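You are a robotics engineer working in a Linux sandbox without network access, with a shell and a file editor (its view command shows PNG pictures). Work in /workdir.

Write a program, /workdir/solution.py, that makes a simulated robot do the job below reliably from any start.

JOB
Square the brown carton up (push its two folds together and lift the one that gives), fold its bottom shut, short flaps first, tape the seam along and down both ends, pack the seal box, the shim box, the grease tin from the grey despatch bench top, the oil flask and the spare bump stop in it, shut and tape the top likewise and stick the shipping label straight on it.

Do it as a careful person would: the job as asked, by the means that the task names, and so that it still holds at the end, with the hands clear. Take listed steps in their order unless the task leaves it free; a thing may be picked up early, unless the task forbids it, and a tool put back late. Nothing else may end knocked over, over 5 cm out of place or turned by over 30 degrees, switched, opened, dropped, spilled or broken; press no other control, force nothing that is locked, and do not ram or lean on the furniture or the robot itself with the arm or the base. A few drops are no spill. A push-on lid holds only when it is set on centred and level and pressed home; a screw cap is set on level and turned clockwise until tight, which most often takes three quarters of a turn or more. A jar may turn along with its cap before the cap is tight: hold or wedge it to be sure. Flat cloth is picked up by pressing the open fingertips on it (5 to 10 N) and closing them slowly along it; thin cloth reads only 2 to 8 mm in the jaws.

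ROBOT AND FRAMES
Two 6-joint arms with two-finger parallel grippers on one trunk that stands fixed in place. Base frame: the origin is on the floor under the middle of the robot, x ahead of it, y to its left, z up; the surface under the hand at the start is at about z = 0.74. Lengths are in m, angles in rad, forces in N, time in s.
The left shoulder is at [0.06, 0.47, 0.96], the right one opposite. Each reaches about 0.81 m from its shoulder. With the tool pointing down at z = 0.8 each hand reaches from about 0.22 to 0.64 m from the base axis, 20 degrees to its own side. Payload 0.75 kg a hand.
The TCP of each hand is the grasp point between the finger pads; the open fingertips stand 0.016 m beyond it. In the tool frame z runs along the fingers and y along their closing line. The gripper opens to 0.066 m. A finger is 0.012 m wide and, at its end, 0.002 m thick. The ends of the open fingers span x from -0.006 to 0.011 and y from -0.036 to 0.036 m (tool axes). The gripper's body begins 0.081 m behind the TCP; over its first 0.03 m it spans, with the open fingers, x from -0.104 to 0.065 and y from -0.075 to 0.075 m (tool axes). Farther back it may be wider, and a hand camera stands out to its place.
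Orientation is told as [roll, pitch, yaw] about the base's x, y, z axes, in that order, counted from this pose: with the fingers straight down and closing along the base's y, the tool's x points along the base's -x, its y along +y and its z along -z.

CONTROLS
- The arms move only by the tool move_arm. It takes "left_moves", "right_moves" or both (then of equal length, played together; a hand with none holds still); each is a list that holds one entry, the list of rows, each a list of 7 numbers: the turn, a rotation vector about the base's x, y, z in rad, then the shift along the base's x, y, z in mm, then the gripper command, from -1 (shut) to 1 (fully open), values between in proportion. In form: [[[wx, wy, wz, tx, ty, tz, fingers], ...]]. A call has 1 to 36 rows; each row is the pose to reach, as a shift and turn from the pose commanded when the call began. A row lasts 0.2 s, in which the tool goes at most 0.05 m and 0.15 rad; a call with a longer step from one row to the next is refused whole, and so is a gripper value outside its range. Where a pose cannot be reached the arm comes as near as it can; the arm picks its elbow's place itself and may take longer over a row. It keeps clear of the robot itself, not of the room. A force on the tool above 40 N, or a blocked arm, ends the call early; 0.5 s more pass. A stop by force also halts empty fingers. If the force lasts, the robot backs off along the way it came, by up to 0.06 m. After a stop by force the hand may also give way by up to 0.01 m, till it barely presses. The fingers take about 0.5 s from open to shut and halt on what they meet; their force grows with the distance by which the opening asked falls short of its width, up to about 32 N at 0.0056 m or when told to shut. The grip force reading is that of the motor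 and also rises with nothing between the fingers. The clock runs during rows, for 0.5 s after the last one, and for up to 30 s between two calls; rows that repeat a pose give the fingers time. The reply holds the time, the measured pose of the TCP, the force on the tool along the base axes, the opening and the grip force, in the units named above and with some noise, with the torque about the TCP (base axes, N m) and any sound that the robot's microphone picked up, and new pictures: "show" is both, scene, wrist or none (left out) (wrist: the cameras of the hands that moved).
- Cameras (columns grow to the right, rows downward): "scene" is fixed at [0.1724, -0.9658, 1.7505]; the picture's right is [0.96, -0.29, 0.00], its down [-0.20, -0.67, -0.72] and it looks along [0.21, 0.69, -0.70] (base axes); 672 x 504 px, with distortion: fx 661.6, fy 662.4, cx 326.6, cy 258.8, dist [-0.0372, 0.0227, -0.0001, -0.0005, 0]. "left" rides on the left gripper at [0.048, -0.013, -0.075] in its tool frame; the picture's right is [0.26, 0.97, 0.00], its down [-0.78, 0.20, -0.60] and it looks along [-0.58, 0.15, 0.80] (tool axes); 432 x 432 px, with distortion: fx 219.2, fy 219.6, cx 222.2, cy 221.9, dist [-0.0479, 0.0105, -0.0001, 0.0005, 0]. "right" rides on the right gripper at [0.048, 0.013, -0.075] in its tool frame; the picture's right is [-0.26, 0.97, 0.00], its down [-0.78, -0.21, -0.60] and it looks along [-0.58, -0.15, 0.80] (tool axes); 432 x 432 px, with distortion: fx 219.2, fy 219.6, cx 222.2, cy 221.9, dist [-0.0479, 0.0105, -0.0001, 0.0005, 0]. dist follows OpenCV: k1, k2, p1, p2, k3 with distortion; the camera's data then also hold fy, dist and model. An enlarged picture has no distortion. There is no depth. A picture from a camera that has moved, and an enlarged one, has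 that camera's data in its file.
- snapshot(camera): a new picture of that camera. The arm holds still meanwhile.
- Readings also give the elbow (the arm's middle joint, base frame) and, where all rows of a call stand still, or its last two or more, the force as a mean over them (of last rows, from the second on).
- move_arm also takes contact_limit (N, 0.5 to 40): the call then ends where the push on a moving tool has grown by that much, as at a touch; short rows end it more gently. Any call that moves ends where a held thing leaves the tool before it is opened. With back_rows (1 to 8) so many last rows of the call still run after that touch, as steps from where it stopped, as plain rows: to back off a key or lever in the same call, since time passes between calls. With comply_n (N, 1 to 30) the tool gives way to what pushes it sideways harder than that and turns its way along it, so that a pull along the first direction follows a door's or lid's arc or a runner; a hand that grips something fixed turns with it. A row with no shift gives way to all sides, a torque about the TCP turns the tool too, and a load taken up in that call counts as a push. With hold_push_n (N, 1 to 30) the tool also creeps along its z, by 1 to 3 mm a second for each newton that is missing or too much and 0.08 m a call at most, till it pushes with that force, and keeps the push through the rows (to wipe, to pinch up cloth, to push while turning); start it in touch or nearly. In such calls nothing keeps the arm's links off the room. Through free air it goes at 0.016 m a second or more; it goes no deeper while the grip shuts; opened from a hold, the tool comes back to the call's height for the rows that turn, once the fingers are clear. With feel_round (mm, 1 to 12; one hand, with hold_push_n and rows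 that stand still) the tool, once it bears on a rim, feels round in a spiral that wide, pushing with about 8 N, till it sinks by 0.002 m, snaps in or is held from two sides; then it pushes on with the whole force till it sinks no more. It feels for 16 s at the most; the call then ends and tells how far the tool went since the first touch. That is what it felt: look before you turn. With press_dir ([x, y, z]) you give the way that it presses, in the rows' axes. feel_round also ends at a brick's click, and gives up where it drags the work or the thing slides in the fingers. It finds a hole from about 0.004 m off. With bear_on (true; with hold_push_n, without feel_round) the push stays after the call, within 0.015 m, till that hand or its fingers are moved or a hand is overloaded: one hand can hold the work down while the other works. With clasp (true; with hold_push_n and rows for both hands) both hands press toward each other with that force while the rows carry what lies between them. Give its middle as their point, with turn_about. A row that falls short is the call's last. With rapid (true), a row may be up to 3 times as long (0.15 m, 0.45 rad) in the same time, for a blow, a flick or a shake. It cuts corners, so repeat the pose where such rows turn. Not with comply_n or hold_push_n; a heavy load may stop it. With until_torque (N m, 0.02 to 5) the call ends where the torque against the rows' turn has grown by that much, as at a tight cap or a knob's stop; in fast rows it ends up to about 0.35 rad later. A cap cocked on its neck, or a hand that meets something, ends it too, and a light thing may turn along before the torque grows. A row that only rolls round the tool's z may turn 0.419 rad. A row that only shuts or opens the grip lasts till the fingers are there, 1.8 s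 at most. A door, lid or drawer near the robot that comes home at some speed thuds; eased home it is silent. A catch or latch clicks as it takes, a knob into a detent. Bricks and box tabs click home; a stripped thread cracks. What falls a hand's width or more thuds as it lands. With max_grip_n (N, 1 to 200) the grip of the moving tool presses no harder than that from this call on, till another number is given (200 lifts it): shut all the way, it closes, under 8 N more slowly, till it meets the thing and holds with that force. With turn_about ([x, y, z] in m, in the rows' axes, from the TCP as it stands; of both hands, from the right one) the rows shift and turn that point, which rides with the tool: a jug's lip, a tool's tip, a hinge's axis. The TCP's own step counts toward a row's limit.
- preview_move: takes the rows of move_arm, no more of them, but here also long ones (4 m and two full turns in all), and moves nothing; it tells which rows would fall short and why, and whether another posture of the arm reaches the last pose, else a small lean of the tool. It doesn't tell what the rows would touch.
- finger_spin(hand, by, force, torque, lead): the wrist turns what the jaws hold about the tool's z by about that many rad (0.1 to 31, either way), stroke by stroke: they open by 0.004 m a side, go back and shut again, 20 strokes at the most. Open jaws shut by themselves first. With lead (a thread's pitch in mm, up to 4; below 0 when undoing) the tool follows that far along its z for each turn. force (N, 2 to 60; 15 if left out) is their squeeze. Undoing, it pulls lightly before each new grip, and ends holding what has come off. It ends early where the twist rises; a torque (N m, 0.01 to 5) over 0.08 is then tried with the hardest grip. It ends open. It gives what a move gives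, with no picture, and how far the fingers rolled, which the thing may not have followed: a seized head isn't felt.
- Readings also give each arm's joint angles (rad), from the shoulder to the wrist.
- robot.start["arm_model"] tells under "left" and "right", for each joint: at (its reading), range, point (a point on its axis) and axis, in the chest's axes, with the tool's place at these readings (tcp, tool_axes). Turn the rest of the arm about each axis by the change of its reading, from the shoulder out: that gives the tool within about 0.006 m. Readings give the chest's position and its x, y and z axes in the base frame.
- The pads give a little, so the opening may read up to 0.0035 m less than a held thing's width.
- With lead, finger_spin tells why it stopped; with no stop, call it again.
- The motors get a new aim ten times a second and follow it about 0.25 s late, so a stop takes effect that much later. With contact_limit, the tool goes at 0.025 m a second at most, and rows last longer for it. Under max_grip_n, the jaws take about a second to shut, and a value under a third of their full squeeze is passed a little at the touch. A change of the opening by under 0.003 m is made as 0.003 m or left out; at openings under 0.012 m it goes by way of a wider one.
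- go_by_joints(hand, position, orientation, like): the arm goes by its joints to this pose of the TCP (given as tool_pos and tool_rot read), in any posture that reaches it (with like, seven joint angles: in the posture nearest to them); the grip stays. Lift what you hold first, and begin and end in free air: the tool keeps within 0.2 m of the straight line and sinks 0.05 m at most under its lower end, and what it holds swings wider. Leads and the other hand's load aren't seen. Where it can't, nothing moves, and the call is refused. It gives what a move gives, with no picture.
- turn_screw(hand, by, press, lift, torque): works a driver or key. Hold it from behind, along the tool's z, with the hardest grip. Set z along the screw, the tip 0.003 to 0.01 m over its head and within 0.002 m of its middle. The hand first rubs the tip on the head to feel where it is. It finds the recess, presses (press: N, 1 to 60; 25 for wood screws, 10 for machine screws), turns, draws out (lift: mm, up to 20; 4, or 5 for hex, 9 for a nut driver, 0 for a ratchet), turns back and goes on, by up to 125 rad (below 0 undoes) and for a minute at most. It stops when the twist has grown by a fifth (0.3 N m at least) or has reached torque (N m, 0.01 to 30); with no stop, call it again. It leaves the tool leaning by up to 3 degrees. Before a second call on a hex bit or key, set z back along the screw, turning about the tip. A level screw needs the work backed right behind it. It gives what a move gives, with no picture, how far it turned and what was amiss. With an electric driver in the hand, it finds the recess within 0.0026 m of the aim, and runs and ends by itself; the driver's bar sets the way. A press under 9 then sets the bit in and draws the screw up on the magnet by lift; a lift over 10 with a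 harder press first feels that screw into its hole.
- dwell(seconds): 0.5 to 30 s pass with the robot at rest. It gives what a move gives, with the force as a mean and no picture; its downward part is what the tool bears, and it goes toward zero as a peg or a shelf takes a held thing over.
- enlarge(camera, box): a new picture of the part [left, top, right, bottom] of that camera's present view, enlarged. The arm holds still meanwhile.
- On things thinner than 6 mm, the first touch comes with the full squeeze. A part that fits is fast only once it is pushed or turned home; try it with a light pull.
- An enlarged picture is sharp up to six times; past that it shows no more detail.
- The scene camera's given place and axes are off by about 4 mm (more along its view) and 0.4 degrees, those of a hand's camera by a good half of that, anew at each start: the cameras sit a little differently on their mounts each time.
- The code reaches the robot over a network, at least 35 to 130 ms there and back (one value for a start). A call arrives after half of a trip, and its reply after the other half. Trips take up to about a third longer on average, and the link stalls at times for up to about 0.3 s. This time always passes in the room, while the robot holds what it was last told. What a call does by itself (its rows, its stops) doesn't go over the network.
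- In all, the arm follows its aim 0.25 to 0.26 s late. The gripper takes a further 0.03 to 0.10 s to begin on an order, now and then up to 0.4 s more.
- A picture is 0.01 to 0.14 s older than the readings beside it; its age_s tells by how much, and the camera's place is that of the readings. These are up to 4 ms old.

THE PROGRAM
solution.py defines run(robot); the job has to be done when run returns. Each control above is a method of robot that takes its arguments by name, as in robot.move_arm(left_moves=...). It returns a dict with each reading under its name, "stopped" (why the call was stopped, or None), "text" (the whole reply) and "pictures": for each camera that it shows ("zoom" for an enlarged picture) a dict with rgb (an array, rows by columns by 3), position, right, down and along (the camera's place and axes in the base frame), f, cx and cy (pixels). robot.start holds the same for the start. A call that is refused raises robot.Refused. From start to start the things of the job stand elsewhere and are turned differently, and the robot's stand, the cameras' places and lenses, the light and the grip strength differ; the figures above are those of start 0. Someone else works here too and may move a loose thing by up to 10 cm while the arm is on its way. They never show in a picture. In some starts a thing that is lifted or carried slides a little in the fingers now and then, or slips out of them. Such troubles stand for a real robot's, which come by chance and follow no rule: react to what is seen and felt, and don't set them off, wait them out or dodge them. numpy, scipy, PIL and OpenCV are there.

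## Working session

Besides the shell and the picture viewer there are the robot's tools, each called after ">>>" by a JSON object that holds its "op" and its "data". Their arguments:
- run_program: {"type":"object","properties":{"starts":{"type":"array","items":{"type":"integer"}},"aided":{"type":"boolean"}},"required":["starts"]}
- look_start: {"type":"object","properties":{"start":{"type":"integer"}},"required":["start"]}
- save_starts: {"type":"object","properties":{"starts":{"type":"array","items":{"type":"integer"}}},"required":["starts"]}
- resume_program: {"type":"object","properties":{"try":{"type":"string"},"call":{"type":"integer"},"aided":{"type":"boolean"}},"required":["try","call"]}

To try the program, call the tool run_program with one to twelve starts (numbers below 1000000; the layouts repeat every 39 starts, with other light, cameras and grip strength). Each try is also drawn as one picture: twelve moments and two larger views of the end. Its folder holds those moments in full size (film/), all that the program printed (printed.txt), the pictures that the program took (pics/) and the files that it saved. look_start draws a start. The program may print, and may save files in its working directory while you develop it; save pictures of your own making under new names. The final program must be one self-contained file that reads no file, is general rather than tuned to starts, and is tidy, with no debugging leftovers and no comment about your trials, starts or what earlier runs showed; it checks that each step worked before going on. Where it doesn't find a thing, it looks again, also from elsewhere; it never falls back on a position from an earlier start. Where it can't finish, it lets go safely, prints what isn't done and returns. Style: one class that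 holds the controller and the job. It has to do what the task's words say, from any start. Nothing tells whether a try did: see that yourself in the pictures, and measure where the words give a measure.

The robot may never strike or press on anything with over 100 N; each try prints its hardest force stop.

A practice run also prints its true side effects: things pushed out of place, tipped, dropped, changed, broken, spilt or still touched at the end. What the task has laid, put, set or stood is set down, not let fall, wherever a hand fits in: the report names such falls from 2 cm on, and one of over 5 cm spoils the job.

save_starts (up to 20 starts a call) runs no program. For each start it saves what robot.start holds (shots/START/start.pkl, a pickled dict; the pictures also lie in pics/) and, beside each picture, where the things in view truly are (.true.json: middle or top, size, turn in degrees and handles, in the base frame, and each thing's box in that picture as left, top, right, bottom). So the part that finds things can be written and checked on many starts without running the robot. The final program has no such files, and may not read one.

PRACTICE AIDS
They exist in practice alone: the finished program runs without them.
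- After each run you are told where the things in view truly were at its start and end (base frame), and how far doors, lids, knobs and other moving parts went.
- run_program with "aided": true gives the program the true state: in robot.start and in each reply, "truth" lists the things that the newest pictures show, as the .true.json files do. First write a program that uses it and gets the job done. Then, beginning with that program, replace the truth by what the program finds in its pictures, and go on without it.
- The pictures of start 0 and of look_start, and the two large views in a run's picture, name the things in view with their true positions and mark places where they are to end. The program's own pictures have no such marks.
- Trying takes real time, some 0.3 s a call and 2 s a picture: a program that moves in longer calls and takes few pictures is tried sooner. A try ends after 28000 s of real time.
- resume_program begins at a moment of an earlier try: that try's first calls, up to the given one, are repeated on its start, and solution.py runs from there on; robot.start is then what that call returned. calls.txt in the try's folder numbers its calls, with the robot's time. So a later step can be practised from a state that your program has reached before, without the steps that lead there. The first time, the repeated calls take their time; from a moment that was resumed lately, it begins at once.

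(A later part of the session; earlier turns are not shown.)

```bash
cd /workdir; cat src/a_geom.py src/b_vision.py src/c_motion.py
```

```text
import cv2
import numpy as np
from scipy.ndimage import map_coordinates
from scipy.optimize import least_squares
from scipy.spatial.transform import Rotation

X, Y, Z = np.eye(3)
DEG = np.pi / 180
TABLE = 0.74
SIDE = {"left": 1, "right": -1}
JOINT_LOW = np.array([-3.05, -1.815, 0.035, -3.05, 0.2, -3.05])
JOINT_HIGH = np.array([3.05, 1.22, 3.106, 3.05, 2.199, 3.05])
TOOL_DOWN = np.diag([-1.0, 1.0, -1.0])
FINGERTIP = np.array([0.0025, 0.0, 0.016])

# Carton: inner length and width, card thickness, and for the long and the short sides the
# crease's distance from the walls' middle and the flap's length.
LENGTH, WIDTH, CARD = 0.24, 0.17, 0.0035
CREASE, FLAP, SLOT = (0.051, 0.047), (0.085, 0.086), 0.004


class Trouble(Exception):
    """A step of the job cannot be finished."""


# ---------------------------------------------------------------- geometry


def rot(vector):
    return cv2.Rodrigues(np.asarray(vector, float))[0]


def rotvec(matrix):
    return Rotation.from_matrix(matrix[:3, :3]).as_rotvec()


def unit(vector):
    return np.asarray(vector, float) / np.linalg.norm(vector)


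def wrap(angle, period=2 * np.pi):
    return (angle + period / 2) % period - period / 2


def heading(angle):
    return np.array([np.cos(angle), np.sin(angle), 0.0])


def bearing(vector):
    return np.arctan2(vector[1], vector[0])


def pose(position=(0, 0, 0), axes=np.eye(3)):
    result = np.eye(4)
    result[:3, :3], result[:3, 3] = axes, position
    return result


def inverse(frame):
    return pose(-frame[:3, :3].T @ frame[:3, 3], frame[:3, :3].T)


def apply(frame, points):
    return np.asarray(points, float) @ frame[:3, :3].T + frame[:3, 3]


def shifted(frame, step):
    return pose(step) @ frame


def turned(frame, vector, about):
    return pose(about - rot(vector) @ about, rot(vector)) @ frame


def nudged(frame, change):
    """The frame shifted by change[:3] and turned in its place by change[3:]."""
    return pose(frame[:3, 3] + change[:3], rot(change[3:]) @ frame[:3, :3])


def difference(start, end):
    return np.r_[end[:3, 3] - start[:3, 3], rotvec(end[:3, :3] @ start[:3, :3].T)]


def blend(start, end, share):
    return nudged(start, difference(start, end) * share)


def axes(z, x):
    """Axes with z as given and x as near as can be to the given one."""
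    z = unit(z)
    x = unit(x - z * np.dot(x, z))
    return np.c_[x, np.cross(z, x), z]


def tip_pose(point, z, x):
    """Tool pose with the middle between the fingertips at point."""
    return pose(point, axes(z, x)) @ pose(-FINGERTIP)


def slope(towards, angle):
    """Direction that runs along towards and dips by angle."""
    return np.cos(angle) * unit(towards) - np.sin(angle) * Z


# ---------------------------------------------------------------- arms


def shoulder(hand):
    return np.array([0.06, 0.47 * SIDE[hand], 0.96])


def chain(hand, joints):
    """Tool pose, elbow and wrist for the six joint angles."""
    turn = -SIDE[hand] * Z
    upper = rot(turn * joints[0]) @ rot(Y * joints[1])
    fore = upper @ rot(Y * joints[2])
    tool = fore @ rot(turn * joints[3]) @ rot(Y * joints[4]) @ rot(turn * joints[5])
    elbow = shoulder(hand) + upper @ [0.06, 0, 0.3]
    wrist = elbow + 0.3 * fore[:, 2]
    return pose(wrist + 0.2 * tool[:, 2], tool), elbow, wrist


def forward(hand, joints):
    return chain(hand, joints)[0]


def lag(hand, joints, way):
    """How far the soft joints trail their command, by weight and by friction, when turning that way."""

    def height(angles):
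        tool, elbow, wrist = chain(hand, angles)
        return 0.3 * elbow[2] + 0.3 * wrist[2] + 0.4 * tool[2, 3]

    weight = np.array([height(joints + step) - height(joints) for step in 1e-4 * np.eye(6)]) / 1e-4
    friction = np.abs(weight) * [0, 0.029, 0.022, 0.02, 0, 0] + [0.0022, 0.0028, 0.003, 0.002, 0.004, 0.002]
    return weight * [0, 0.052, 0.037, 0.1, 0.04, 0] + way * friction


def joints_for(hand, frame, near=np.zeros(6)):
    """Joint angles for a tool pose that follow on from near, and their margin (below 0: out of reach).

    The wrist is always bent the same way, so that it never has to pass through straight.
    """
    sign = -SIDE[hand]
    wrist = frame[:3, 3] - 0.2 * frame[:3, 2] - shoulder(hand)
    upper, crook, reach = np.hypot(0.06, 0.3), np.arctan2(0.06, 0.3), np.linalg.norm(wrist)
    bend = np.arccos(np.clip((reach**2 - upper**2 - 0.09) / (0.6 * upper), -1, 1))
    lean = np.arctan2(np.hypot(*wrist[:2]), wrist[2]) - np.arctan2(0.3 * np.sin(bend), upper + 0.3 * np.cos(bend))
    rest = (rot(Z * bearing(wrist)) @ rot(Y * (lean + bend))).T @ frame[:3, :3]
    joints = np.array([sign * bearing(wrist), lean - crook, bend + crook, sign * bearing(rest[:, 2]),
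                       np.arccos(np.clip(rest[2, 2], -1, 1)), sign * bearing(rest[2] * [-1, 1, 0])])
    joints[[3, 5]] = near[[3, 5]] + wrap(joints[[3, 5]] - near[[3, 5]])
    return joints, min((joints - JOINT_LOW).min(), (JOINT_HIGH - joints).min(), 10 * (0.603 - reach))


def leaned(hand, frame, reach=0.59):
    """The pose, leaned about its TCP towards the shoulder as far as the arm's length asks."""
    for _ in range(45):
        if np.linalg.norm(apply(frame, -0.2 * Z) - shoulder(hand)) <= reach:
            break
        frame = nudged(frame, np.r_[0, 0, 0, 2 * DEG * unit(np.cross(shoulder(hand) - frame[:3, 3], frame[:3, 2]))])
    return frame


def room(hand, frames):
    """The arm's least margin on a way through these poses."""
    joints, least = joints_for(hand, frames[0])
    for start, end in zip(frames, frames[1:]):
        for share in (0.25, 0.5, 0.75, 1):
            joints, margin = joints_for(hand, blend(start, end, share), joints)
            least = min(least, margin)
    return least


# ---------------------------------------------------------------- carton


def carton_panels(frame, corner=np.pi / 2, flaps=np.zeros(8)):
    """Middles, axes and half sizes of the four walls, the four upper and the four lower flaps.

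    The frame lies in the middle of the walls, x along the long ones and z along the creases between
    them. Each group runs -y, +x, +y, -x. Corner is the angle between the walls, 0 when flat.
    """
    across = np.array([np.cos(corner), np.sin(corner), 0.0])
    middles, turns, halves = np.zeros((12, 3)), np.zeros((12, 3, 3)), np.zeros((12, 3))
    for i in range(4):
        sign, short = (1 if i < 2 else -1), i % 2
        along, size = (sign * across, WIDTH) if short else (sign * X, LENGTH)
        foot = sign * X * LENGTH / 2 if short else -sign * across * WIDTH / 2
        out = np.array([along[1], -along[0], 0.0])
        middles[i], turns[i], halves[i] = foot + out * CARD / 2, [along, Z, out], [size / 2, CREASE[short], CARD / 2]
        for k, up in ((4 + i, Z), (8 + i, -Z)):
            cos, sin = np.cos(flaps[k - 4]), np.sin(flaps[k - 4])
            run, face = cos * up - sin * out, cos * out + sin * up
            middles[k] = foot + up * CREASE[short] + run * FLAP[short] / 2 + face * CARD / 2
            turns[k], halves[k] = [along, run, face], [size / 2 - SLOT, FLAP[short] / 2, CARD / 2]
    return apply(frame, middles), turns @ frame[:3, :3].T, halves
def arm_foot(hand, errors):
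    return shifted(turned(np.eye(4), errors[6:9], shoulder(hand)), errors[9:12])


def true_pose(hand, errors, joints):
    """True tool pose for joint readings. Errors: six joint offsets, the arm's turn and shift, its camera's."""
    return arm_foot(hand, errors) @ forward(hand, joints + errors[:6])


def camera_pose(view):
    left, _, right = np.linalg.svd(np.array([view["right"], view["down"], view["along"]], float).T)
    return pose(view["position"], left @ right)
class Packer:
    """Moves the two arms, looks through the cameras and does the job."""

    def __init__(self, robot):
        self.robot = robot
        self.state = dict(robot.start)
        self.errors = {hand: np.zeros(18) for hand in SIDE}
        self.way = {hand: np.zeros(6) for hand in SIDE}
        self.grip = {hand: 1.0 for hand in SIDE}
        self.goal = {hand: self.tool(hand) for hand in SIDE}
        self.aim, self.command = {}, {}
        self.rest_free(SIDE)
        self.mount = {hand: inverse(self.reading(hand)) @ camera_pose(robot.start["pictures"][hand]) for hand in SIDE}

    # ------------------------------------------------------------ readings

    def call(self, name, **arguments):
        reply = getattr(self.robot, name)(**arguments)
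        self.state.update(reply)
        return reply

    def reading(self, hand):
        turn = Rotation.from_euler("xyz", self.state[hand + "_tool_rot"]).as_matrix()
        return pose(self.state[hand + "_tool_pos"], turn @ TOOL_DOWN)

    def joints(self, hand):
        return joints_for(hand, self.reading(hand))[0]

    def tool(self, hand):
        """Where the tool truly is."""
        return true_pose(hand, self.errors[hand], self.joints(hand))

    def solve(self, hand, frame, near):
        """Joint readings at which the tool is truly at frame."""
        errors = self.errors[hand]
        joints, margin = joints_for(hand, inverse(arm_foot(hand, errors)) @ frame, near)
        if margin < -0.1:
            raise Trouble(f"the {hand} arm cannot reach {frame[:3, 3].round(2)}")
        return joints - errors[:6]

    # ------------------------------------------------------------ moving

    def rest_free(self, hands):
        """These hands touch nothing, so their readings tell where their commands lie."""
        for hand in hands:
            self.aim[hand] = self.joints(hand)
            self.command[hand] = forward(hand, self.aim[hand] + lag(hand, self.aim[hand], self.way[hand]))

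    def play(self, rows, grip, **options):
        """Sends the arms through rows of joint angles. Tells whether they got through."""
        self.grip.update(grip or {})
        for first in range(0, len(next(iter(rows.values()))), 36):
            moves = {}
            for hand in rows:
                start, steps = self.command[hand], []
                for joints in rows[hand][first:first + 36]:
                    self.way[hand] = np.clip(self.way[hand] + (joints - self.aim[hand]) / 0.002, -1, 1)
                    step = difference(self.command[hand], forward(hand, joints + lag(hand, joints, self.way[hand])))
                    step /= max(1, np.linalg.norm(step[:3]) / 0.049, np.linalg.norm(step[3:]) / 0.148)
                    self.aim[hand], self.command[hand] = joints, nudged(self.command[hand], step)
                    step = difference(start, self.command[hand])
                    steps.append(np.r_[step[3:], 1000 * step[:3], self.grip[hand]].tolist())
                moves[hand + "_moves"] = [steps]
            if self.call("move_arm", **moves, **options)["stopped"]:
                for hand in SIDE:
                    self.aim[hand], self.command[hand] = self.joints(hand), self.reading(hand)
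                    self.goal[hand] = self.tool(hand)
                return False
        return True

    def move(self, speed=0.15, spin=0.6, grip=None, rest=1, free=(), options=None, **paths):
        """Takes each named hand along straight lines through its pose or poses, both in step.

        The hands in free touch nothing at the end.
        """
        paths = {hand: list(np.reshape(path, (-1, 4, 4))) for hand, path in paths.items()}
        legs = max([1] + [len(path) for path in paths.values()])
        for hand in grip or {}:
            paths.setdefault(hand, [self.goal[hand]] * legs)
        times, routes, rows = np.full(legs, 1e-3), {}, {}
        for hand, path in paths.items():
            routes[hand] = [true_pose(hand, self.errors[hand], self.aim[hand])] + path
            steps = np.array([difference(a, b) for a, b in zip(routes[hand], path)])
            times = np.max([times, np.linalg.norm(steps[:, :3], axis=1) / speed,
                            np.linalg.norm(steps[:, 3:], axis=1) / spin], axis=0)
        clock = np.linspace(0, times.sum(), int(times.sum() / 0.2) + 2)[1:]
        marks = np.r_[np.interp(clock, np.r_[0, np.cumsum(times)], np.arange(legs + 1)), [legs] * rest]
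        for hand, route in routes.items():
            joints, rows[hand] = self.aim[hand], []
            for mark in marks:
                leg = min(int(mark), legs - 1)
                joints = self.solve(hand, blend(route[leg], route[leg + 1], mark - leg), joints)
                rows[hand].append(joints)
        self.goal.update({hand: path[-1] for hand, path in paths.items()})
        done = self.play(rows, grip, **(options or {}))
        if done:
            self.rest_free(free)
        return done

    def swing(self, grip=None, **targets):
        """Takes each named hand through free air by its joints to its pose."""
        ends, count = {}, 1
        self.goal.update(targets)
        for hand, frame in targets.items():
            start, end = self.aim[hand], self.solve(hand, frame, np.zeros(6))
            way = [forward(hand, joints) for joints in np.linspace(start, end, 11)]
            steps = np.array([difference(a, b) for a, b in zip(way, way[1:])])
            count = max(count, 10 * np.linalg.norm(steps[:, :3], axis=1).max() / 0.045,
                        10 * np.linalg.norm(steps[:, 3:], axis=1).max() / 0.14, np.abs(end - start).max() / 0.2)
            ends[hand] = start, end
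        rows = {hand: [*np.linspace(start, end, int(count) + 2)[1:], end] for hand, (start, end) in ends.items()}
        if not self.play(rows, grip):
            raise Trouble("an arm met something on its way")
        self.rest_free(targets)

    def settle(self, *hands):
        """Brings hands that touch nothing exactly to their goals."""
        for _ in range(2):
            off = [hand for hand in hands if np.linalg.norm((self.tool(hand) - self.goal[hand])[:3, 3]) > 0.002]
            if off:
                self.move(free=off, **{hand: self.goal[hand] for hand in off})

    def back_off(self, hand, distance):
        return self.goal[hand] @ pose(-distance * Z)

    # ------------------------------------------------------------ looking

    def picture(self, camera, box=None):
        """A picture with its camera's name and the joint angles that it was taken at."""
        if box is None:
            reply = self.call("snapshot", camera=camera)
        else:
            reply = self.call("enlarge", camera=camera, box=[int(edge) for edge in box])
        view = dict(next(iter(reply["pictures"].values())), camera=camera)
        if camera in SIDE:
            view.update(joints=self.joints(camera))
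        return view
```

```bash
cd /workdir; cat dev/lab.py dev/g.py dev/f7.py dev/dry.py dev/dryq.py mk.sh res.sh
```

```text
"""dev wrapper round src/*: logging, truth, checkpoints"""
import glob,pickle,os,sys,json,time
for _f in sorted(glob.glob('/workdir/src/*.py')):
    if os.path.basename(_f)[0] in 'ab': exec(compile(open(_f).read(),_f,'exec'))
_fs=[f for f in sorted(glob.glob('/workdir/src/*.py')) if os.path.basename(f)[0] not in 'abz']
open('/workdir/tmp/_cls.py','w').write(''.join(open(f).read() for f in _fs)); exec(compile(open('/workdir/tmp/_cls.py').read(),'/workdir/tmp/_cls.py','exec'))
np.set_printoptions(precision=3,suppress=True,linewidth=200)
WALLS=('front','right','back','left')
class Lab(Packer):
    def __init__(s,robot,start=None,resume=None):
        s.robot=robot; s.out=open('log.txt','w'); s.views=[]
        if resume:
            s.__dict__.update(pickle.load(open(glob.glob(f'/workdir/runs/{resume[0]}*/ck_{resume[1]}.pkl')[0],'rb'))); s.state.update(robot.start); return
        super().__init__(robot); s.n=0; s.truth={}; s.true_flaps=np.zeros(8); s.take(robot.start)
        if start is not None: s.errors=pickle.load(open('/workdir/dev/cal.pkl','rb'))[start]; s.goal={h:s.tool(h) for h in SIDE}
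    def p(s,*a): print(f'[{s.n} {s.state.get("time_s"):.0f}]',*a,file=s.out,flush=True)
    def take(s,r):
        for t in r.get('truth',[]) or []: s.truth[t['name'].replace('brown carton ','').replace('brown ','')]=t
    def call(s,name,**k):
        r=super().call(name,**k); s.n+=1; s.take(r)
        ex=[l[:200] for l in r['text'].split('\n') if not l.startswith(('time_s','left_','right_','chest','left joints','right joints','taken','stops so')) and name!='enlarge']
        if ex: s.p('text',ex)
        return r
    def picture(s,camera,box=None):
        v=super().picture(camera,box); v['n']=s.n; v['truth']=dict(s.truth); s.views.append(v); return v
    def st(s,*a,hands=SIDE):
        s.p(*a,*[f"{h[0].upper()} {s.tool(h)[:3,3]} e{((s.tool(h)-s.goal[h])[:3,3]*1e3).round(0)} F{np.round(s.state[h+'_force']).astype(int)} o{s.state[h+'_opening']:.4f}" for h in hands])
    def true_carton(s):
        """frame with z to the bottom flaps, corner angle, flaps (bottom, top)"""
        T=s.truth; th=[T[w]['now'] if w!='back wall' else 180-T[w]['now'] for w in('left wall','right wall','back wall') if w in T]; th=np.mean(th)*DEG if th else np.pi/2
        names=['carton','right wall','back wall','left wall']+[f'{w} {e} flap' for e in('bottom','top') for w in WALLS]
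        for k,n in enumerate(names[4:]):
            if n in T: s.true_flaps[k]=T[n]['now']*DEG
        M=carton_panels(np.eye(4),th,s.true_flaps)[0]; K=[k for k,n in enumerate(names) if n in T]
        if len(K)<3: return None,th,s.true_flaps
        A=M[K]; B=np.array([T[names[k]]['centre'] for k in K]); R=Rotation.align_vectors(B-B.mean(0),A-A.mean(0))[0].as_matrix()
        return pose(B.mean(0)-R@A.mean(0),R),th,s.true_flaps.copy()
    def look(s,tag='',cams=('scene',)):
        s.truth={}
        for c in cams: s.picture(c)
        C,th,f=s.true_carton(); T=s.truth; fl=' '.join(e[0]+'['+' '.join(f"{T[f'{w} {e} flap']['now']:.0f}" if f'{w} {e} flap' in T else '?' for w in WALLS)+']' for e in('bottom','top'))
        s.p(tag,*(() if C is None else ('C',C[:3,3],'x',C[:3,0].round(2),'z',C[:3,2].round(2))),f'th{th/DEG:.0f}',fl,*[k for k in T if 'tape' in k and 'gun' not in k]); return C,th,f
    def ck(s,name):
        s.call('dwell',seconds=0.5); d={k:v for k,v in s.__dict__.items() if k not in('robot','out','views')}; d['state']={k:v for k,v in s.state.items() if k!='pictures'}
        pickle.dump(d,open(f'ck_{name}.pkl','wb')); s.p('CK',name,s.n); print('CK',name,s.n)
    def save(s): pickle.dump(s.views,open('views.pkl','wb'))
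from lab import *
ROLLER=np.array([.1415,-.05,.029])
HEAD=-38*DEG
class G(Lab):
    def dry(s): return 'Fake' in str(s.robot)
    def upright(s,tag='',guess=None):
        C,th,f=s.look(tag)
        if C is None or s.dry(): return guess
        x=unit(C[:3,0]*[1,1,0]); x*=np.sign(x@heading(HEAD)); return pose(C[:3,3],axes(Z,x))
    def fold_frame(s,F):
        c=s.truth.get('carton')
        if c: R=rot(Z*c['yaw']*DEG); F=pose(np.r_[c['centre'][:2],TABLE]-R[:,0]*.12,R)
        return F
    def square(s,F):
        def stop(x,z,e): return F@tip_pose([x-.006*np.sin(e),0,z+.006*np.cos(e)],slope(X,e),X)
        def poke(x,z,e=47*DEG): return F@tip_pose([LENGTH+WIDTH+x+.006*np.sin(e),0,z+.006*np.cos(e)],slope(-X,e),-Z)
        def hook(corner,push=0.,lift=0.):
            dip=68*DEG; R=axes(slope(-X,dip),-Y)
            top=np.array([LENGTH+WIDTH*np.cos(corner)-0.066/np.sin(dip)-push,0,2*CARD+WIDTH*np.sin(corner)+lift])
            return F@pose(top+0.033*np.array([np.sin(dip),0,-np.cos(dip)]),R)@pose(-FINGERTIP)
        e0,e1=73*DEG,51*DEG
        s.swing(left=stop(-.012,.08,e0),right=poke(.012,.08))
        s.move(left=stop(-.012,.008,e0),right=poke(.012,.008),free=SIDE); s.settle(*SIDE)
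        s.move(left=stop(-.012,0,e0),right=poke(.012,.0015),speed=.015); s.st('down')
        s.move(left=stop(.010,-.001,e0),right=poke(-.012,.0015),speed=.03); s.st('push'); s.look()
        for t in(6,12,20,30,45,60,75):
            t*=DEG; push=np.interp(t/DEG,[0,12,30,50],[.014,.022,.022,.008]); e=np.interp(t/DEG,[30,70],[e0,e1])
            s.move(left=stop(.008,-.001,e),right=poke(WIDTH*(np.cos(t)-1)-push,WIDTH*np.sin(t)-.002),speed=.05); s.st(); s.look(f'{t/DEG:.0f}')
        s.move(left=stop(.002,0,e1),right=[poke(WIDTH*(np.cos(t)-1),WIDTH*np.sin(t)) for t in np.array([65,55,45,35,25])*DEG][-1],speed=.1)
        s.move(right=shifted(s.goal['right'],F[:3,:3]@[.04,0,.02]),speed=.1,free=['right']); C,th,f=s.look('released'); th=max(th,15*DEG)
        s.move(right=shifted(s.goal['right'],Z*.07),free=['right']); s.swing(right=hook(th,-.02,.06))
        s.move(right=[hook(th,-.02,0),hook(th,.004,0)],speed=.08); s.st('hooked'); s.look()
        def arc(a,b,n=8):
            return [hook(t*DEG,np.interp(t,[70,95,137],[.006,.004,0]),np.interp(t,[30,70,88,137],[.003,0,-.012,-.012])) for t in np.linspace(a,b,n)[1:]]
        s.move(right=arc(th/DEG,92),speed=.08); s.st(); s.look('92')
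        s.move(left=[stop(-.02,.008,e1),stop(-.07,.08,e1),stop(-.14,.18,e1)],free=['left']); s.st(); s.look('alone')
        s.move(right=arc(92,137),speed=.06,rest=4); s.st(); s.look('137')
        s.move(right=[hook(t*DEG,.0,np.interp(t,[90,137],[.012,-.004])) for t in np.linspace(137,90,8)[1:]],speed=.08)
        s.move(right=shifted(s.goal['right'],[0,-.05,.06]),free=['right']); return s.look('free')[0]
    def clasp(s,hold,way,force=3,tag=''):
        """hold(hand,carton pose,gap); way: the carton's poses"""
        o=dict(hold_push_n=force,clasp=True)
        s.swing(**{h:leaned(h,shifted(hold(h,way[0],.04),Z*.08)) for h in SIDE}); s.move(**{h:hold(h,way[0],.012) for h in SIDE},free=SIDE)
        s.move(**{h:hold(h,way[0],-.002) for h in SIDE},speed=.04,rest=0); s.move(**{h:s.goal[h] for h in SIDE},rest=6,options=o); s.st('clasp')
        s.move(**{h:[hold(h,P,-.002) for P in way[1:-1]] for h in SIDE},speed=.1,spin=.5,rest=0,options=o); s.st(); s.look(tag)
        s.move(**{h:hold(h,way[-1],-.002) for h in SIDE},speed=.03,options=o); s.st(); s.look('down')
        s.move(**{h:hold(h,way[-1],.025) for h in SIDE},speed=.08,free=SIDE); s.st()
        s.move(**{h:leaned(h,shifted(hold(h,way[-1],.04),Z*.12)) for h in SIDE},free=SIDE); return s.upright(tag,way[-1])
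    def stand(s,C):
        mid=C[:3,3]; long=unit(C[:3,0]*[1,1,0]); P0=pose(mid,axes(-np.cross(Z,long),long)); up=P0[:3,:3].T@Z
        def hold(h,P,gap): return P@tip_pose(-SIDE[h]*X*(LENGTH/2+CARD+gap)+up*.028+Z*.02,SIDE[h]*X,Z)
        def at(a,extra=0):
            P=turned(P0,-long*a,mid); P[2,3]=TABLE+(WIDTH/2+CARD)*np.cos(a)+(CREASE[0]+FLAP[0])*np.sin(a)+extra; return P
        return s.clasp(hold,[P0]+[at(a*DEG,.02) for a in(0,15,30,45,60,75,90)]+[at(90*DEG,-.001)],tag='stood')
    def carry(s,K,place,tilt=56*DEG):
        def hold(h,P,gap): return P@tip_pose(-SIDE[h]*X*(LENGTH/2+CARD+gap+.006*np.sin(tilt))+Z*.025,slope(SIDE[h]*X,tilt),-Z)
        return s.clasp(hold,[K]+[shifted(blend(K,place,k),Z*.015) for k in np.linspace(0,1,7)]+[shifted(place,-Z*.001)],tag='carried')
    def on_flap(s,K,side,angle,r,lean,along=0.,press=0.):
        """tips on the outer face of upper flap side (0..3), finger line along its crease"""
        out=heading((side-1)*np.pi/2); short=side%2; z=-np.sin(lean)*out-np.cos(lean)*Z; x=-np.cos(lean)*out+np.sin(lean)*Z
        run,face=np.cos(angle)*Z-np.sin(angle)*out,np.cos(angle)*out+np.sin(angle)*Z
        p=out*(LENGTH if short else WIDTH)/2+Z*CREASE[short]+r*run+face*(CARD+.006*abs(x@face)-press)+along*(Y if short else X)
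        return p,z,x
    def short_flaps(s,K,top=137):
        def at(h,a,press=0.,r=.06):
            p,z,x=s.on_flap(K,2+SIDE[h],a*DEG,r,18*DEG,press=press); return K@tip_pose(p,z,x*(1 if h=='right' else 1))
        s.swing(**{h:leaned(h,shifted(at(h,0,-.025),Z*.06)) for h in SIDE}); s.move(**{h:at(h,0,-.012) for h in SIDE},free=SIDE)
        for a,b in((0,45),(45,90),(90,115),(115,top)):
            s.move(**{h:[at(h,t) for t in np.linspace(a,b,5)] for h in SIDE},speed=.06); s.st(); s.look(f'short {b}')
        s.move(**{h:at(h,top,.004) for h in SIDE},speed=.06,rest=5); s.st(); s.look()
        s.move(**{h:[at(h,t) for t in np.linspace(top,70,5)] for h in SIDE},speed=.08)
        s.move(**{h:leaned(h,shifted(s.goal[h],Z*.11)) for h in SIDE},free=SIDE); return s.upright('shorts',K)
    def straddle(s,K,a,press=0.,r=.056,along=-.03):
        p,_,_=s.on_flap(K,2,a*DEG,r,0); a*=DEG; face=np.array([0,np.cos(a),np.sin(a)])
        p=Y*WIDTH/2+Z*CREASE[0]+r*np.array([0,-np.sin(a),np.cos(a)])+face*(CARD+.003*np.sin(a)-press)-Y*.033+X*along
        return K@tip_pose(p,slope(X,62*DEG),-Z)
    def long_flaps(s,K):
        def right(a,press=0.): return K@tip_pose(*s.on_flap(K,0,a*DEG,.056,50*DEG,along=.025,press=press)[:2],-Z)
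        s.swing(left=shifted(s.straddle(K,0,-.025),Z*.06),right=shifted(right(0,-.03),Z*.06)); s.move(left=s.straddle(K,0,-.012),right=right(0,-.012),free=SIDE)
        for a,b in((0,30),(30,60),(60,90)):
            T=np.linspace(a,b,5); s.move(left=[s.straddle(K,max(0,t-8*np.sin(t*2*DEG))) for t in T],right=[right(t) for t in T],speed=.06); s.st(); s.look(f'long {b}')
        s.move(left=s.straddle(K,90,.008),right=right(90,.003),speed=.03); s.st(); s.look()
        s.move(right=[s.back_off('right',.04),shifted(s.back_off('right',.15),Z*.05)],free=['right']); s.st(); return s.upright('held',K)
    def gun_true(s,guess):
        t=s.truth['red tape gun']; hb=np.array([.1535,.0625,.029])
        def res(x):
            G=nudged(guess,x); R=G[:3,:3]
            return np.r_[(apply(G,[0,0,.029])-t['centre'])*1e3,(apply(G,[-.094,-.0165,.029])-t['handles'][0])*1e3,np.degrees(np.arccos(np.clip(R[2,2],-1,1)))-t['tilt'],
              np.degrees(wrap(np.arctan2(R[1,0],R[0,0])-DEG*t['yaw']))*np.hypot(R[0,0],R[1,0]),(2*np.abs(R[2])@hb-np.diff(t['foot_top_z'])[0])*500,x[3:]]
        return nudged(guess,least_squares(res,np.zeros(6)).x)
    def take_gun(s,G,b=36*DEG):
        s.home=G; s.grasp=pose([-.049,-.0165,.025],axes([np.sin(b),0,-np.cos(b)],-X)); T=G@s.grasp
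        s.swing(right=T@pose(-Z*.04)@np.eye(4)+np.outer([0,0,.1,0],[0,0,0,1]),grip={'right':.4}); s.move(right=T@pose(-Z*.03),free=['right']); s.move(right=T,speed=.05)
        s.move(grip={'right':-1},rest=5); s.st('grasp',hands=['right'])
        s.move(right=shifted(T,Z*.2),speed=.1,free=['right'])
    def gun_obs(s,tag='',update=False,r=.1):
        P=apply(s.tool('right')@inverse(s.grasp),ROLLER); p=s.robot.start['pictures']['scene'] if 'scene' in s.robot.start.get('pictures',{}) else None
        if not hasattr(s,'sc'): s.sc={k:v for k,v in s.picture('scene').items() if k not in('rgb','truth')}
        q=apply(inverse(camera_pose(s.sc)),P); u=q[:2]/q[2]*s.sc['f']+[s.sc['cx'],s.sc['cy']]; w=r/q[2]*s.sc['f']; u=np.clip(u,w,[672-w,504-w])
        s.picture('scene',np.r_[u-w,u+w])
        if 'red tape gun' in s.truth and not s.dry():
            G=s.gun_true(s.tool('right')@inverse(s.grasp)); g=inverse(G)@s.tool('right')
            s.st(tag,'roller',apply(inverse(s.K)@G,ROLLER),'slip',(difference(s.grasp,g)*[1e3,1e3,1e3,57,57,57]).round(0))
            if update: s.grasp=g
        else: s.st(tag)
        s.p([(k,v) for k,v in s.truth.items() if 'tape' in k and 'gun' not in k]) if any('tape' in k and 'gun' not in k for k in s.truth) else 0
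    def gun(s,K,x,z,gamma):
        """roller centre at (x,0,z) of the carton, the gun pointing gamma above its x"""
        R=axes(-Y,slope(X,-gamma*DEG)); return K@pose(np.array([x,0,z])-R@ROLLER,R)@s.grasp
from g import *
def run(robot):
    s=G(robot,21); F=pose([0.37,0.055,TABLE],rot(-Z*np.pi/2))
    C=s.square(F); s.ck('squared')
    if s.dry(): C=pose([.37,-.06,.829],axes(-X,-Y))
    s.K=s.stand(C); s.ck('stood'); s.K=s.carry(s.K,pose([.345,-.095,TABLE+.136],rot(Z*HEAD))); s.ck('placed')
    s.K=s.short_flaps(s.K); s.ck('shorts')
    s.K=s.long_flaps(s.K); s.ck('longs')
    s.take_gun(pose([0.399,-0.498,0.74],rot(Z*5*DEG)))
    s.swing(right=s.gun(s.K,.17,.12,-85)); s.gun_obs('up',True); s.ck('gun')
    if s.dry():
        for a in((.14,0,-85),(.13,.07,-85),(0,.07,-60),(-.135,.07,-35),(-.137,0,-35),(-.137,-.02,-60)): s.move(right=s.gun(s.K,*a))
"""dry run: python3 dry.py eN [run ck | start]  - kinematics only"""
import sys,glob,importlib; sys.dont_write_bytecode=True
from mot import *
import lab
class Fake:
    class Refused(Exception): pass
    def __init__(s,r,truth=()):
        s.start=r; s.r={k:v for k,v in r.items() if k!='pictures'}; s.truth=list(truth); s.pic=pickle.load(open('/workdir/shots/21/start.pkl','rb'))['pictures']
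        s.q={h:np.delete(r[h+'_joint angles'],2) for h in SIDE}; s.cmd={h:fk(h,s.q[h]) for h in SIDE}
    def out(s,**k):
        for h in SIDE:
            T=fk(h,s.q[h]); s.r[h+'_tool_pos']=T[:3,3]; s.r[h+'_tool_rot']=to_rpy(T); s.r[h+'_joint angles']=np.insert(s.q[h],2,0)
        return dict(s.r,stopped=None,text='taken',truth=s.truth,**k)
    def move_arm(s,**k):
        for h in SIDE:
            if h+'_moves' in k:
                rows=np.array(k[h+'_moves'][0]); assert len(rows)<=36; T0=s.cmd[h]; P=T0
                for r in rows:
                    T=pose(T0[:3,3]+r[3:6]/1e3,rot(r[:3])@T0[:3,:3]); q,m=lab.joints_for(h,T,s.q[h])
                    if m<0 or np.abs(q-s.q[h]).max()>.7: print('DRY',h,'margin',round(m,2),q,T[:3,3])
                    if np.linalg.norm((T-P)[:3,3])>.05 or np.linalg.norm(rvec(T[:3,:3]@P[:3,:3].T))>.15: print('DRY step too long')
                    s.q[h]=q; P=T
                s.cmd[h]=T; s.r['time_s']=round(s.r['time_s']+(len(rows)*.2+.6)/sum(x.endswith('moves') for x in k),1)
        return s.out()
    def dwell(s,seconds): return s.out()
    def snapshot(s,camera): return s.out(pictures={camera:s.pic[camera]})
    def enlarge(s,camera,box): return s.out(pictures={'zoom':s.pic[camera]})
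if __name__=='__main__':
    os.chdir('/workdir/tmp')
    if len(sys.argv)>3:
        d=pickle.load(open(glob.glob(f'/workdir/runs/{sys.argv[2]}*/ck_{sys.argv[3]}.pkl')[0],'rb')); f=Fake(d['state'],d['truth'].values()); f.cmd=dict(d['command'])
    else: f=Fake(pickle.load(open(f'/workdir/shots/{sys.argv[2]}/start.pkl','rb')),json.load(open(f'/workdir/shots/{sys.argv[2]}/pics/000_scene.true.json'))['things'])
    try: importlib.import_module(sys.argv[1]).run(f); print("dry ok",f.r["time_s"])
    except lab.Trouble as e:
        import traceback; print("Trouble",e,[(x.name,x.lineno) for x in traceback.extract_tb(e.__traceback__)[1:-2]])
import sys,runpy,numpy as np
import lab
_p=lab.Lab.call
def call(s,name,**k):
    r=_p(s,name,**k)
    if name=='move_arm': print(s.n,*[f"{h[0]}{s.joints(h).round(1)} m{lab.joints_for(h,s.reading(h),s.joints(h))[1]:.2f}" for h in lab.SIDE if h+'_moves' in k])
    return r
lab.Lab.call=call
sys.argv=sys.argv[:]; runpy.run_path('/workdir/dev/dry.py',run_name='__main__')
#!/bin/bash
printf "import sys\nsys.dont_write_bytecode=True\nsys.path.insert(0,'/workdir/dev')\nfrom $1 import run\n" > /workdir/solution.py
#!/bin/bash
# res.sh pattern start stop step cols scale
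cd /workdir; R=$(ls -d runs/* | sort -V | tail -1); cut -c1-230 $R/log.txt | grep -v 'stops so far' | tail -${N:-60}; [ -n "$1" ] && python3 dev/m.py $(basename $R) "$@"; true
```

```bash
cd /workdir/dev; sed -i 's/a\*DEG,.056,50\*DEG,along=.025/a*DEG,.056,25*DEG,along=.045/' g.py; python3 dry.py f7 21 | tail -20; python3 dryq.py f7 21 | tail -24
```

```text
CK squared 38
CK stood 50
CK placed 62
CK shorts 78
CK longs 91
CK gun 100
Trouble the right arm cannot reach [ 0.38 -0.12  1.13] [('run', 12)]
69 l[ 1.2  0.6  1.2 -0.2  1.  -2.5] m0.54 r[0.6 0.5 1.3 0.3 1.4 1.2] m0.70
71 l[ 1.2  0.5  1.3 -0.2  1.  -2.5] m0.57 r[0.6 0.5 1.3 0.3 1.4 1.2] m0.67
73 l[ 1.2  0.5  1.3 -0.2  1.  -2.5] m0.58 r[0.6 0.6 1.3 0.3 1.4 1.2] m0.66
75 l[ 1.2  0.5  1.1 -0.1  1.2 -2.5] m0.52 r[0.6 0.5 1.2 0.3 1.5 1.3] m0.67
76 l[ 1.2  0.5  0.8 -0.1  1.5 -2.6] m0.20 r[0.6 0.5 0.8 0.3 1.9 1.4] m0.28
CK shorts 78
79 l[ 1.1  0.3  1.2 -0.2  1.1  0.5] m0.66 r[ 0.8 -0.3  2.   0.1  1.  -0.2] m0.84
80 l[ 1.1  0.5  1.2 -0.2  1.   0.5] m0.75 r[ 0.8 -0.2  2.1  0.1  0.9 -0.2] m0.66
81 l[ 1.2  0.5  1.2 -0.2  1.   0.6] m0.65 r[ 0.8 -0.1  1.9  0.1  0.9 -0.2] m0.65
83 l[ 1.2  0.5  1.1 -0.2  1.   0.6] m0.59 r[ 0.8  0.   1.9  0.1  0.8 -0.2] m0.60
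85 l[ 1.2  0.6  1.2 -0.3  1.   0.7] m0.63 r[ 0.8  0.1  1.9  0.1  0.7 -0.2] m0.52
87 l[ 1.2  0.6  1.2 -0.3  0.9  0.7] m0.63 r[ 0.8  0.1  1.9  0.1  0.7 -0.2] m0.51
89 r[ 0.8 -0.2  1.6  0.1  1.3 -0.1] m0.88
CK longs 91
92 r[-0.4 -0.3  2.7  0.9  0.4 -1.2] m0.16
93 r[-0.4  0.2  2.8  2.5  0.5 -2.9] m0.12
94 r[-0.3  0.3  2.7  2.7  0.6 -3. ] m0.00
95 r[-0.3  0.3  2.7  2.7  0.6 -3. ] m0.00
96 r[-0.3 -0.5  2.5  0.5  0.6 -0.7] m0.42
97 r[ 0.4 -0.   1.5  0.5  0.8  2.4] m0.62
CK gun 100
101 r[ 0.5 -0.   1.9  0.7  0.5  2.2] m0.30
102 r[ 0.5 -0.1  1.7  0.5  0.7  2.5] m0.49
Trouble the right arm cannot reach [ 0.38 -0.12  1.13] [('run', 12)]
```

>>> {"op": "run_program", "data": {"starts": [21], "aided": true}}

```text
start 21: the program ran to its end; ended at 137 s after 98 calls; force stops 1, the hardest at 45 N; side effects: w carton back bottom is still touched; w gun is still touched; picture: runs/030_start21/film.png
truly, at the start (base frame, m): brown carton middle [0.37, -0.065, 0.742], turned -90.0 degrees; seal box middle [0.255, 0.235, 0.756], turned -87.0 degrees; brown carton inside top [0.325, -0.065, 0.828], turned -90.0 degrees; shim box middle [0.565, 0.08, 0.751], turned 93.0 degrees; grease tin middle [0.33, 0.135, 0.753], turned -80.0 degrees; oil flask middle [0.34, 0.243, 0.755], turned -93.0 degrees; spare bump stop middle [0.433, 0.264, 0.76], turned -16.0 degrees; shipping label middle [0.525, 0.195, 0.815], turned -90.0 degrees; brown carton left wall middle [0.37, -0.03, 0.749], turned to 2.0 degrees (shut 90.0, open 0.0); brown carton left bottom flap middle [0.28, -0.03, 0.749], turned to 0.0 degrees (shut 90.0, open 0.0); brown carton front bottom flap middle [0.276, -0.065, 0.742], turned to 0.0 degrees (shut 90.0, open 0.0); brown carton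 left top flap middle [0.46, -0.03, 0.749], turned to 0.0 degrees (shut 90.0, open 0.0); brown carton front top flap middle [0.464, -0.065, 0.742], turned to 0.0 degrees (shut 90.0, open 0.0); brown carton back wall middle [0.37, -0.235, 0.752], turned to 178.0 degrees (shut 90.0, open 0.0); brown carton back bottom flap middle [0.276, -0.235, 0.752], turned to 0.0 degrees (shut 90.0, open 0.0); brown carton back top flap middle [0.464, -0.235, 0.752], turned to 0.0 degrees (shut 90.0, open 0.0)
truly, at the end (base frame, m): brown carton middle [0.362, -0.152, 0.876], turned -32.0 degrees; seal box middle [0.255, 0.235, 0.756], turned -87.0 degrees; shim box middle [0.565, 0.08, 0.751], turned 93.0 degrees; grease tin middle [0.331, 0.141, 0.753], turned -80.0 degrees; oil flask middle [0.34, 0.255, 0.755], turned -93.0 degrees; spare bump stop middle [0.433, 0.264, 0.76], turned -16.0 degrees; shipping label middle [0.525, 0.195, 0.815], turned -90.0 degrees; brown carton back bottom flap middle [0.457, -0.008, 0.97], turned to 1.7 degrees (shut 90.0, open 0.0); red tape gun middle [0.586, -0.185, 1.14], turned -28.0 degrees; brown carton left bottom flap middle [0.34, -0.038, 0.938], turned to 70.4 degrees (shut 90.0, open 0.0); brown carton back wall middle [0.457, -0.007, 0.876], turned to 91.9 degrees (shut 90.0, open 0.0); brown carton right bottom flap middle [0.479, -0.121, 0.936], turned to 72.9 degrees (shut 90.0, open 0.0); brown carton front bottom flap middle [0.363, -0.151, 0.97], turned to 1.5 degrees (shut 90.0, open 0.0); brown carton left wall middle [0.306, -0.016, 0.876], turned to 88.1 degrees (shut 90.0, open 0.0); brown carton right wall middle [0.514, -0.144, 0.876], turned to 88.1 degrees (shut 90.0, open 0.0); brown carton back top flap middle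 [0.457, -0.008, 0.783], turned to 1.1 degrees (shut 90.0, open 0.0)
truly, parts that move: brown carton left wall turns from 90 (shut) to 0 (open) degrees: 2 at the start, 2 to 135 on the way, 88.1 at the end; brown carton left bottom flap turns from 90 (shut) to 0 (open) degrees: 0 at the start, 0 to 128.1 on the way, 70.4 at the end; brown carton front bottom flap turns from 90 (shut) to 0 (open) degrees: 0 at the start, 0 to 6.7 on the way, 1.5 at the end; brown carton left top flap turns from 90 (shut) to 0 (open) degrees: 0 at the start, 0 to 2.8 on the way, 2.8 at the end; brown carton front top flap turns from 90 (shut) to 0 (open) degrees: 0 at the start, -1.5 to 0 on the way, -0.6 at the end; brown carton back wall turns from 90 (shut) to 0 (open) degrees: 178 at the start, 45 to 178 on the way, 91.9 at the end; brown carton back bottom flap turns from 90 (shut) to 0 (open) degrees: 0 at the start, 0 to 7.7 on the way, 1.7 at the end; brown carton back top flap turns from 90 (shut) to 0 (open) degrees: 0 at the start, -10.1 to 1.4 on the way, 1.1 at the end
CK squared 36
CK stood 48
CK placed 60
CK shorts 76
CK longs 89
CK gun 98
```

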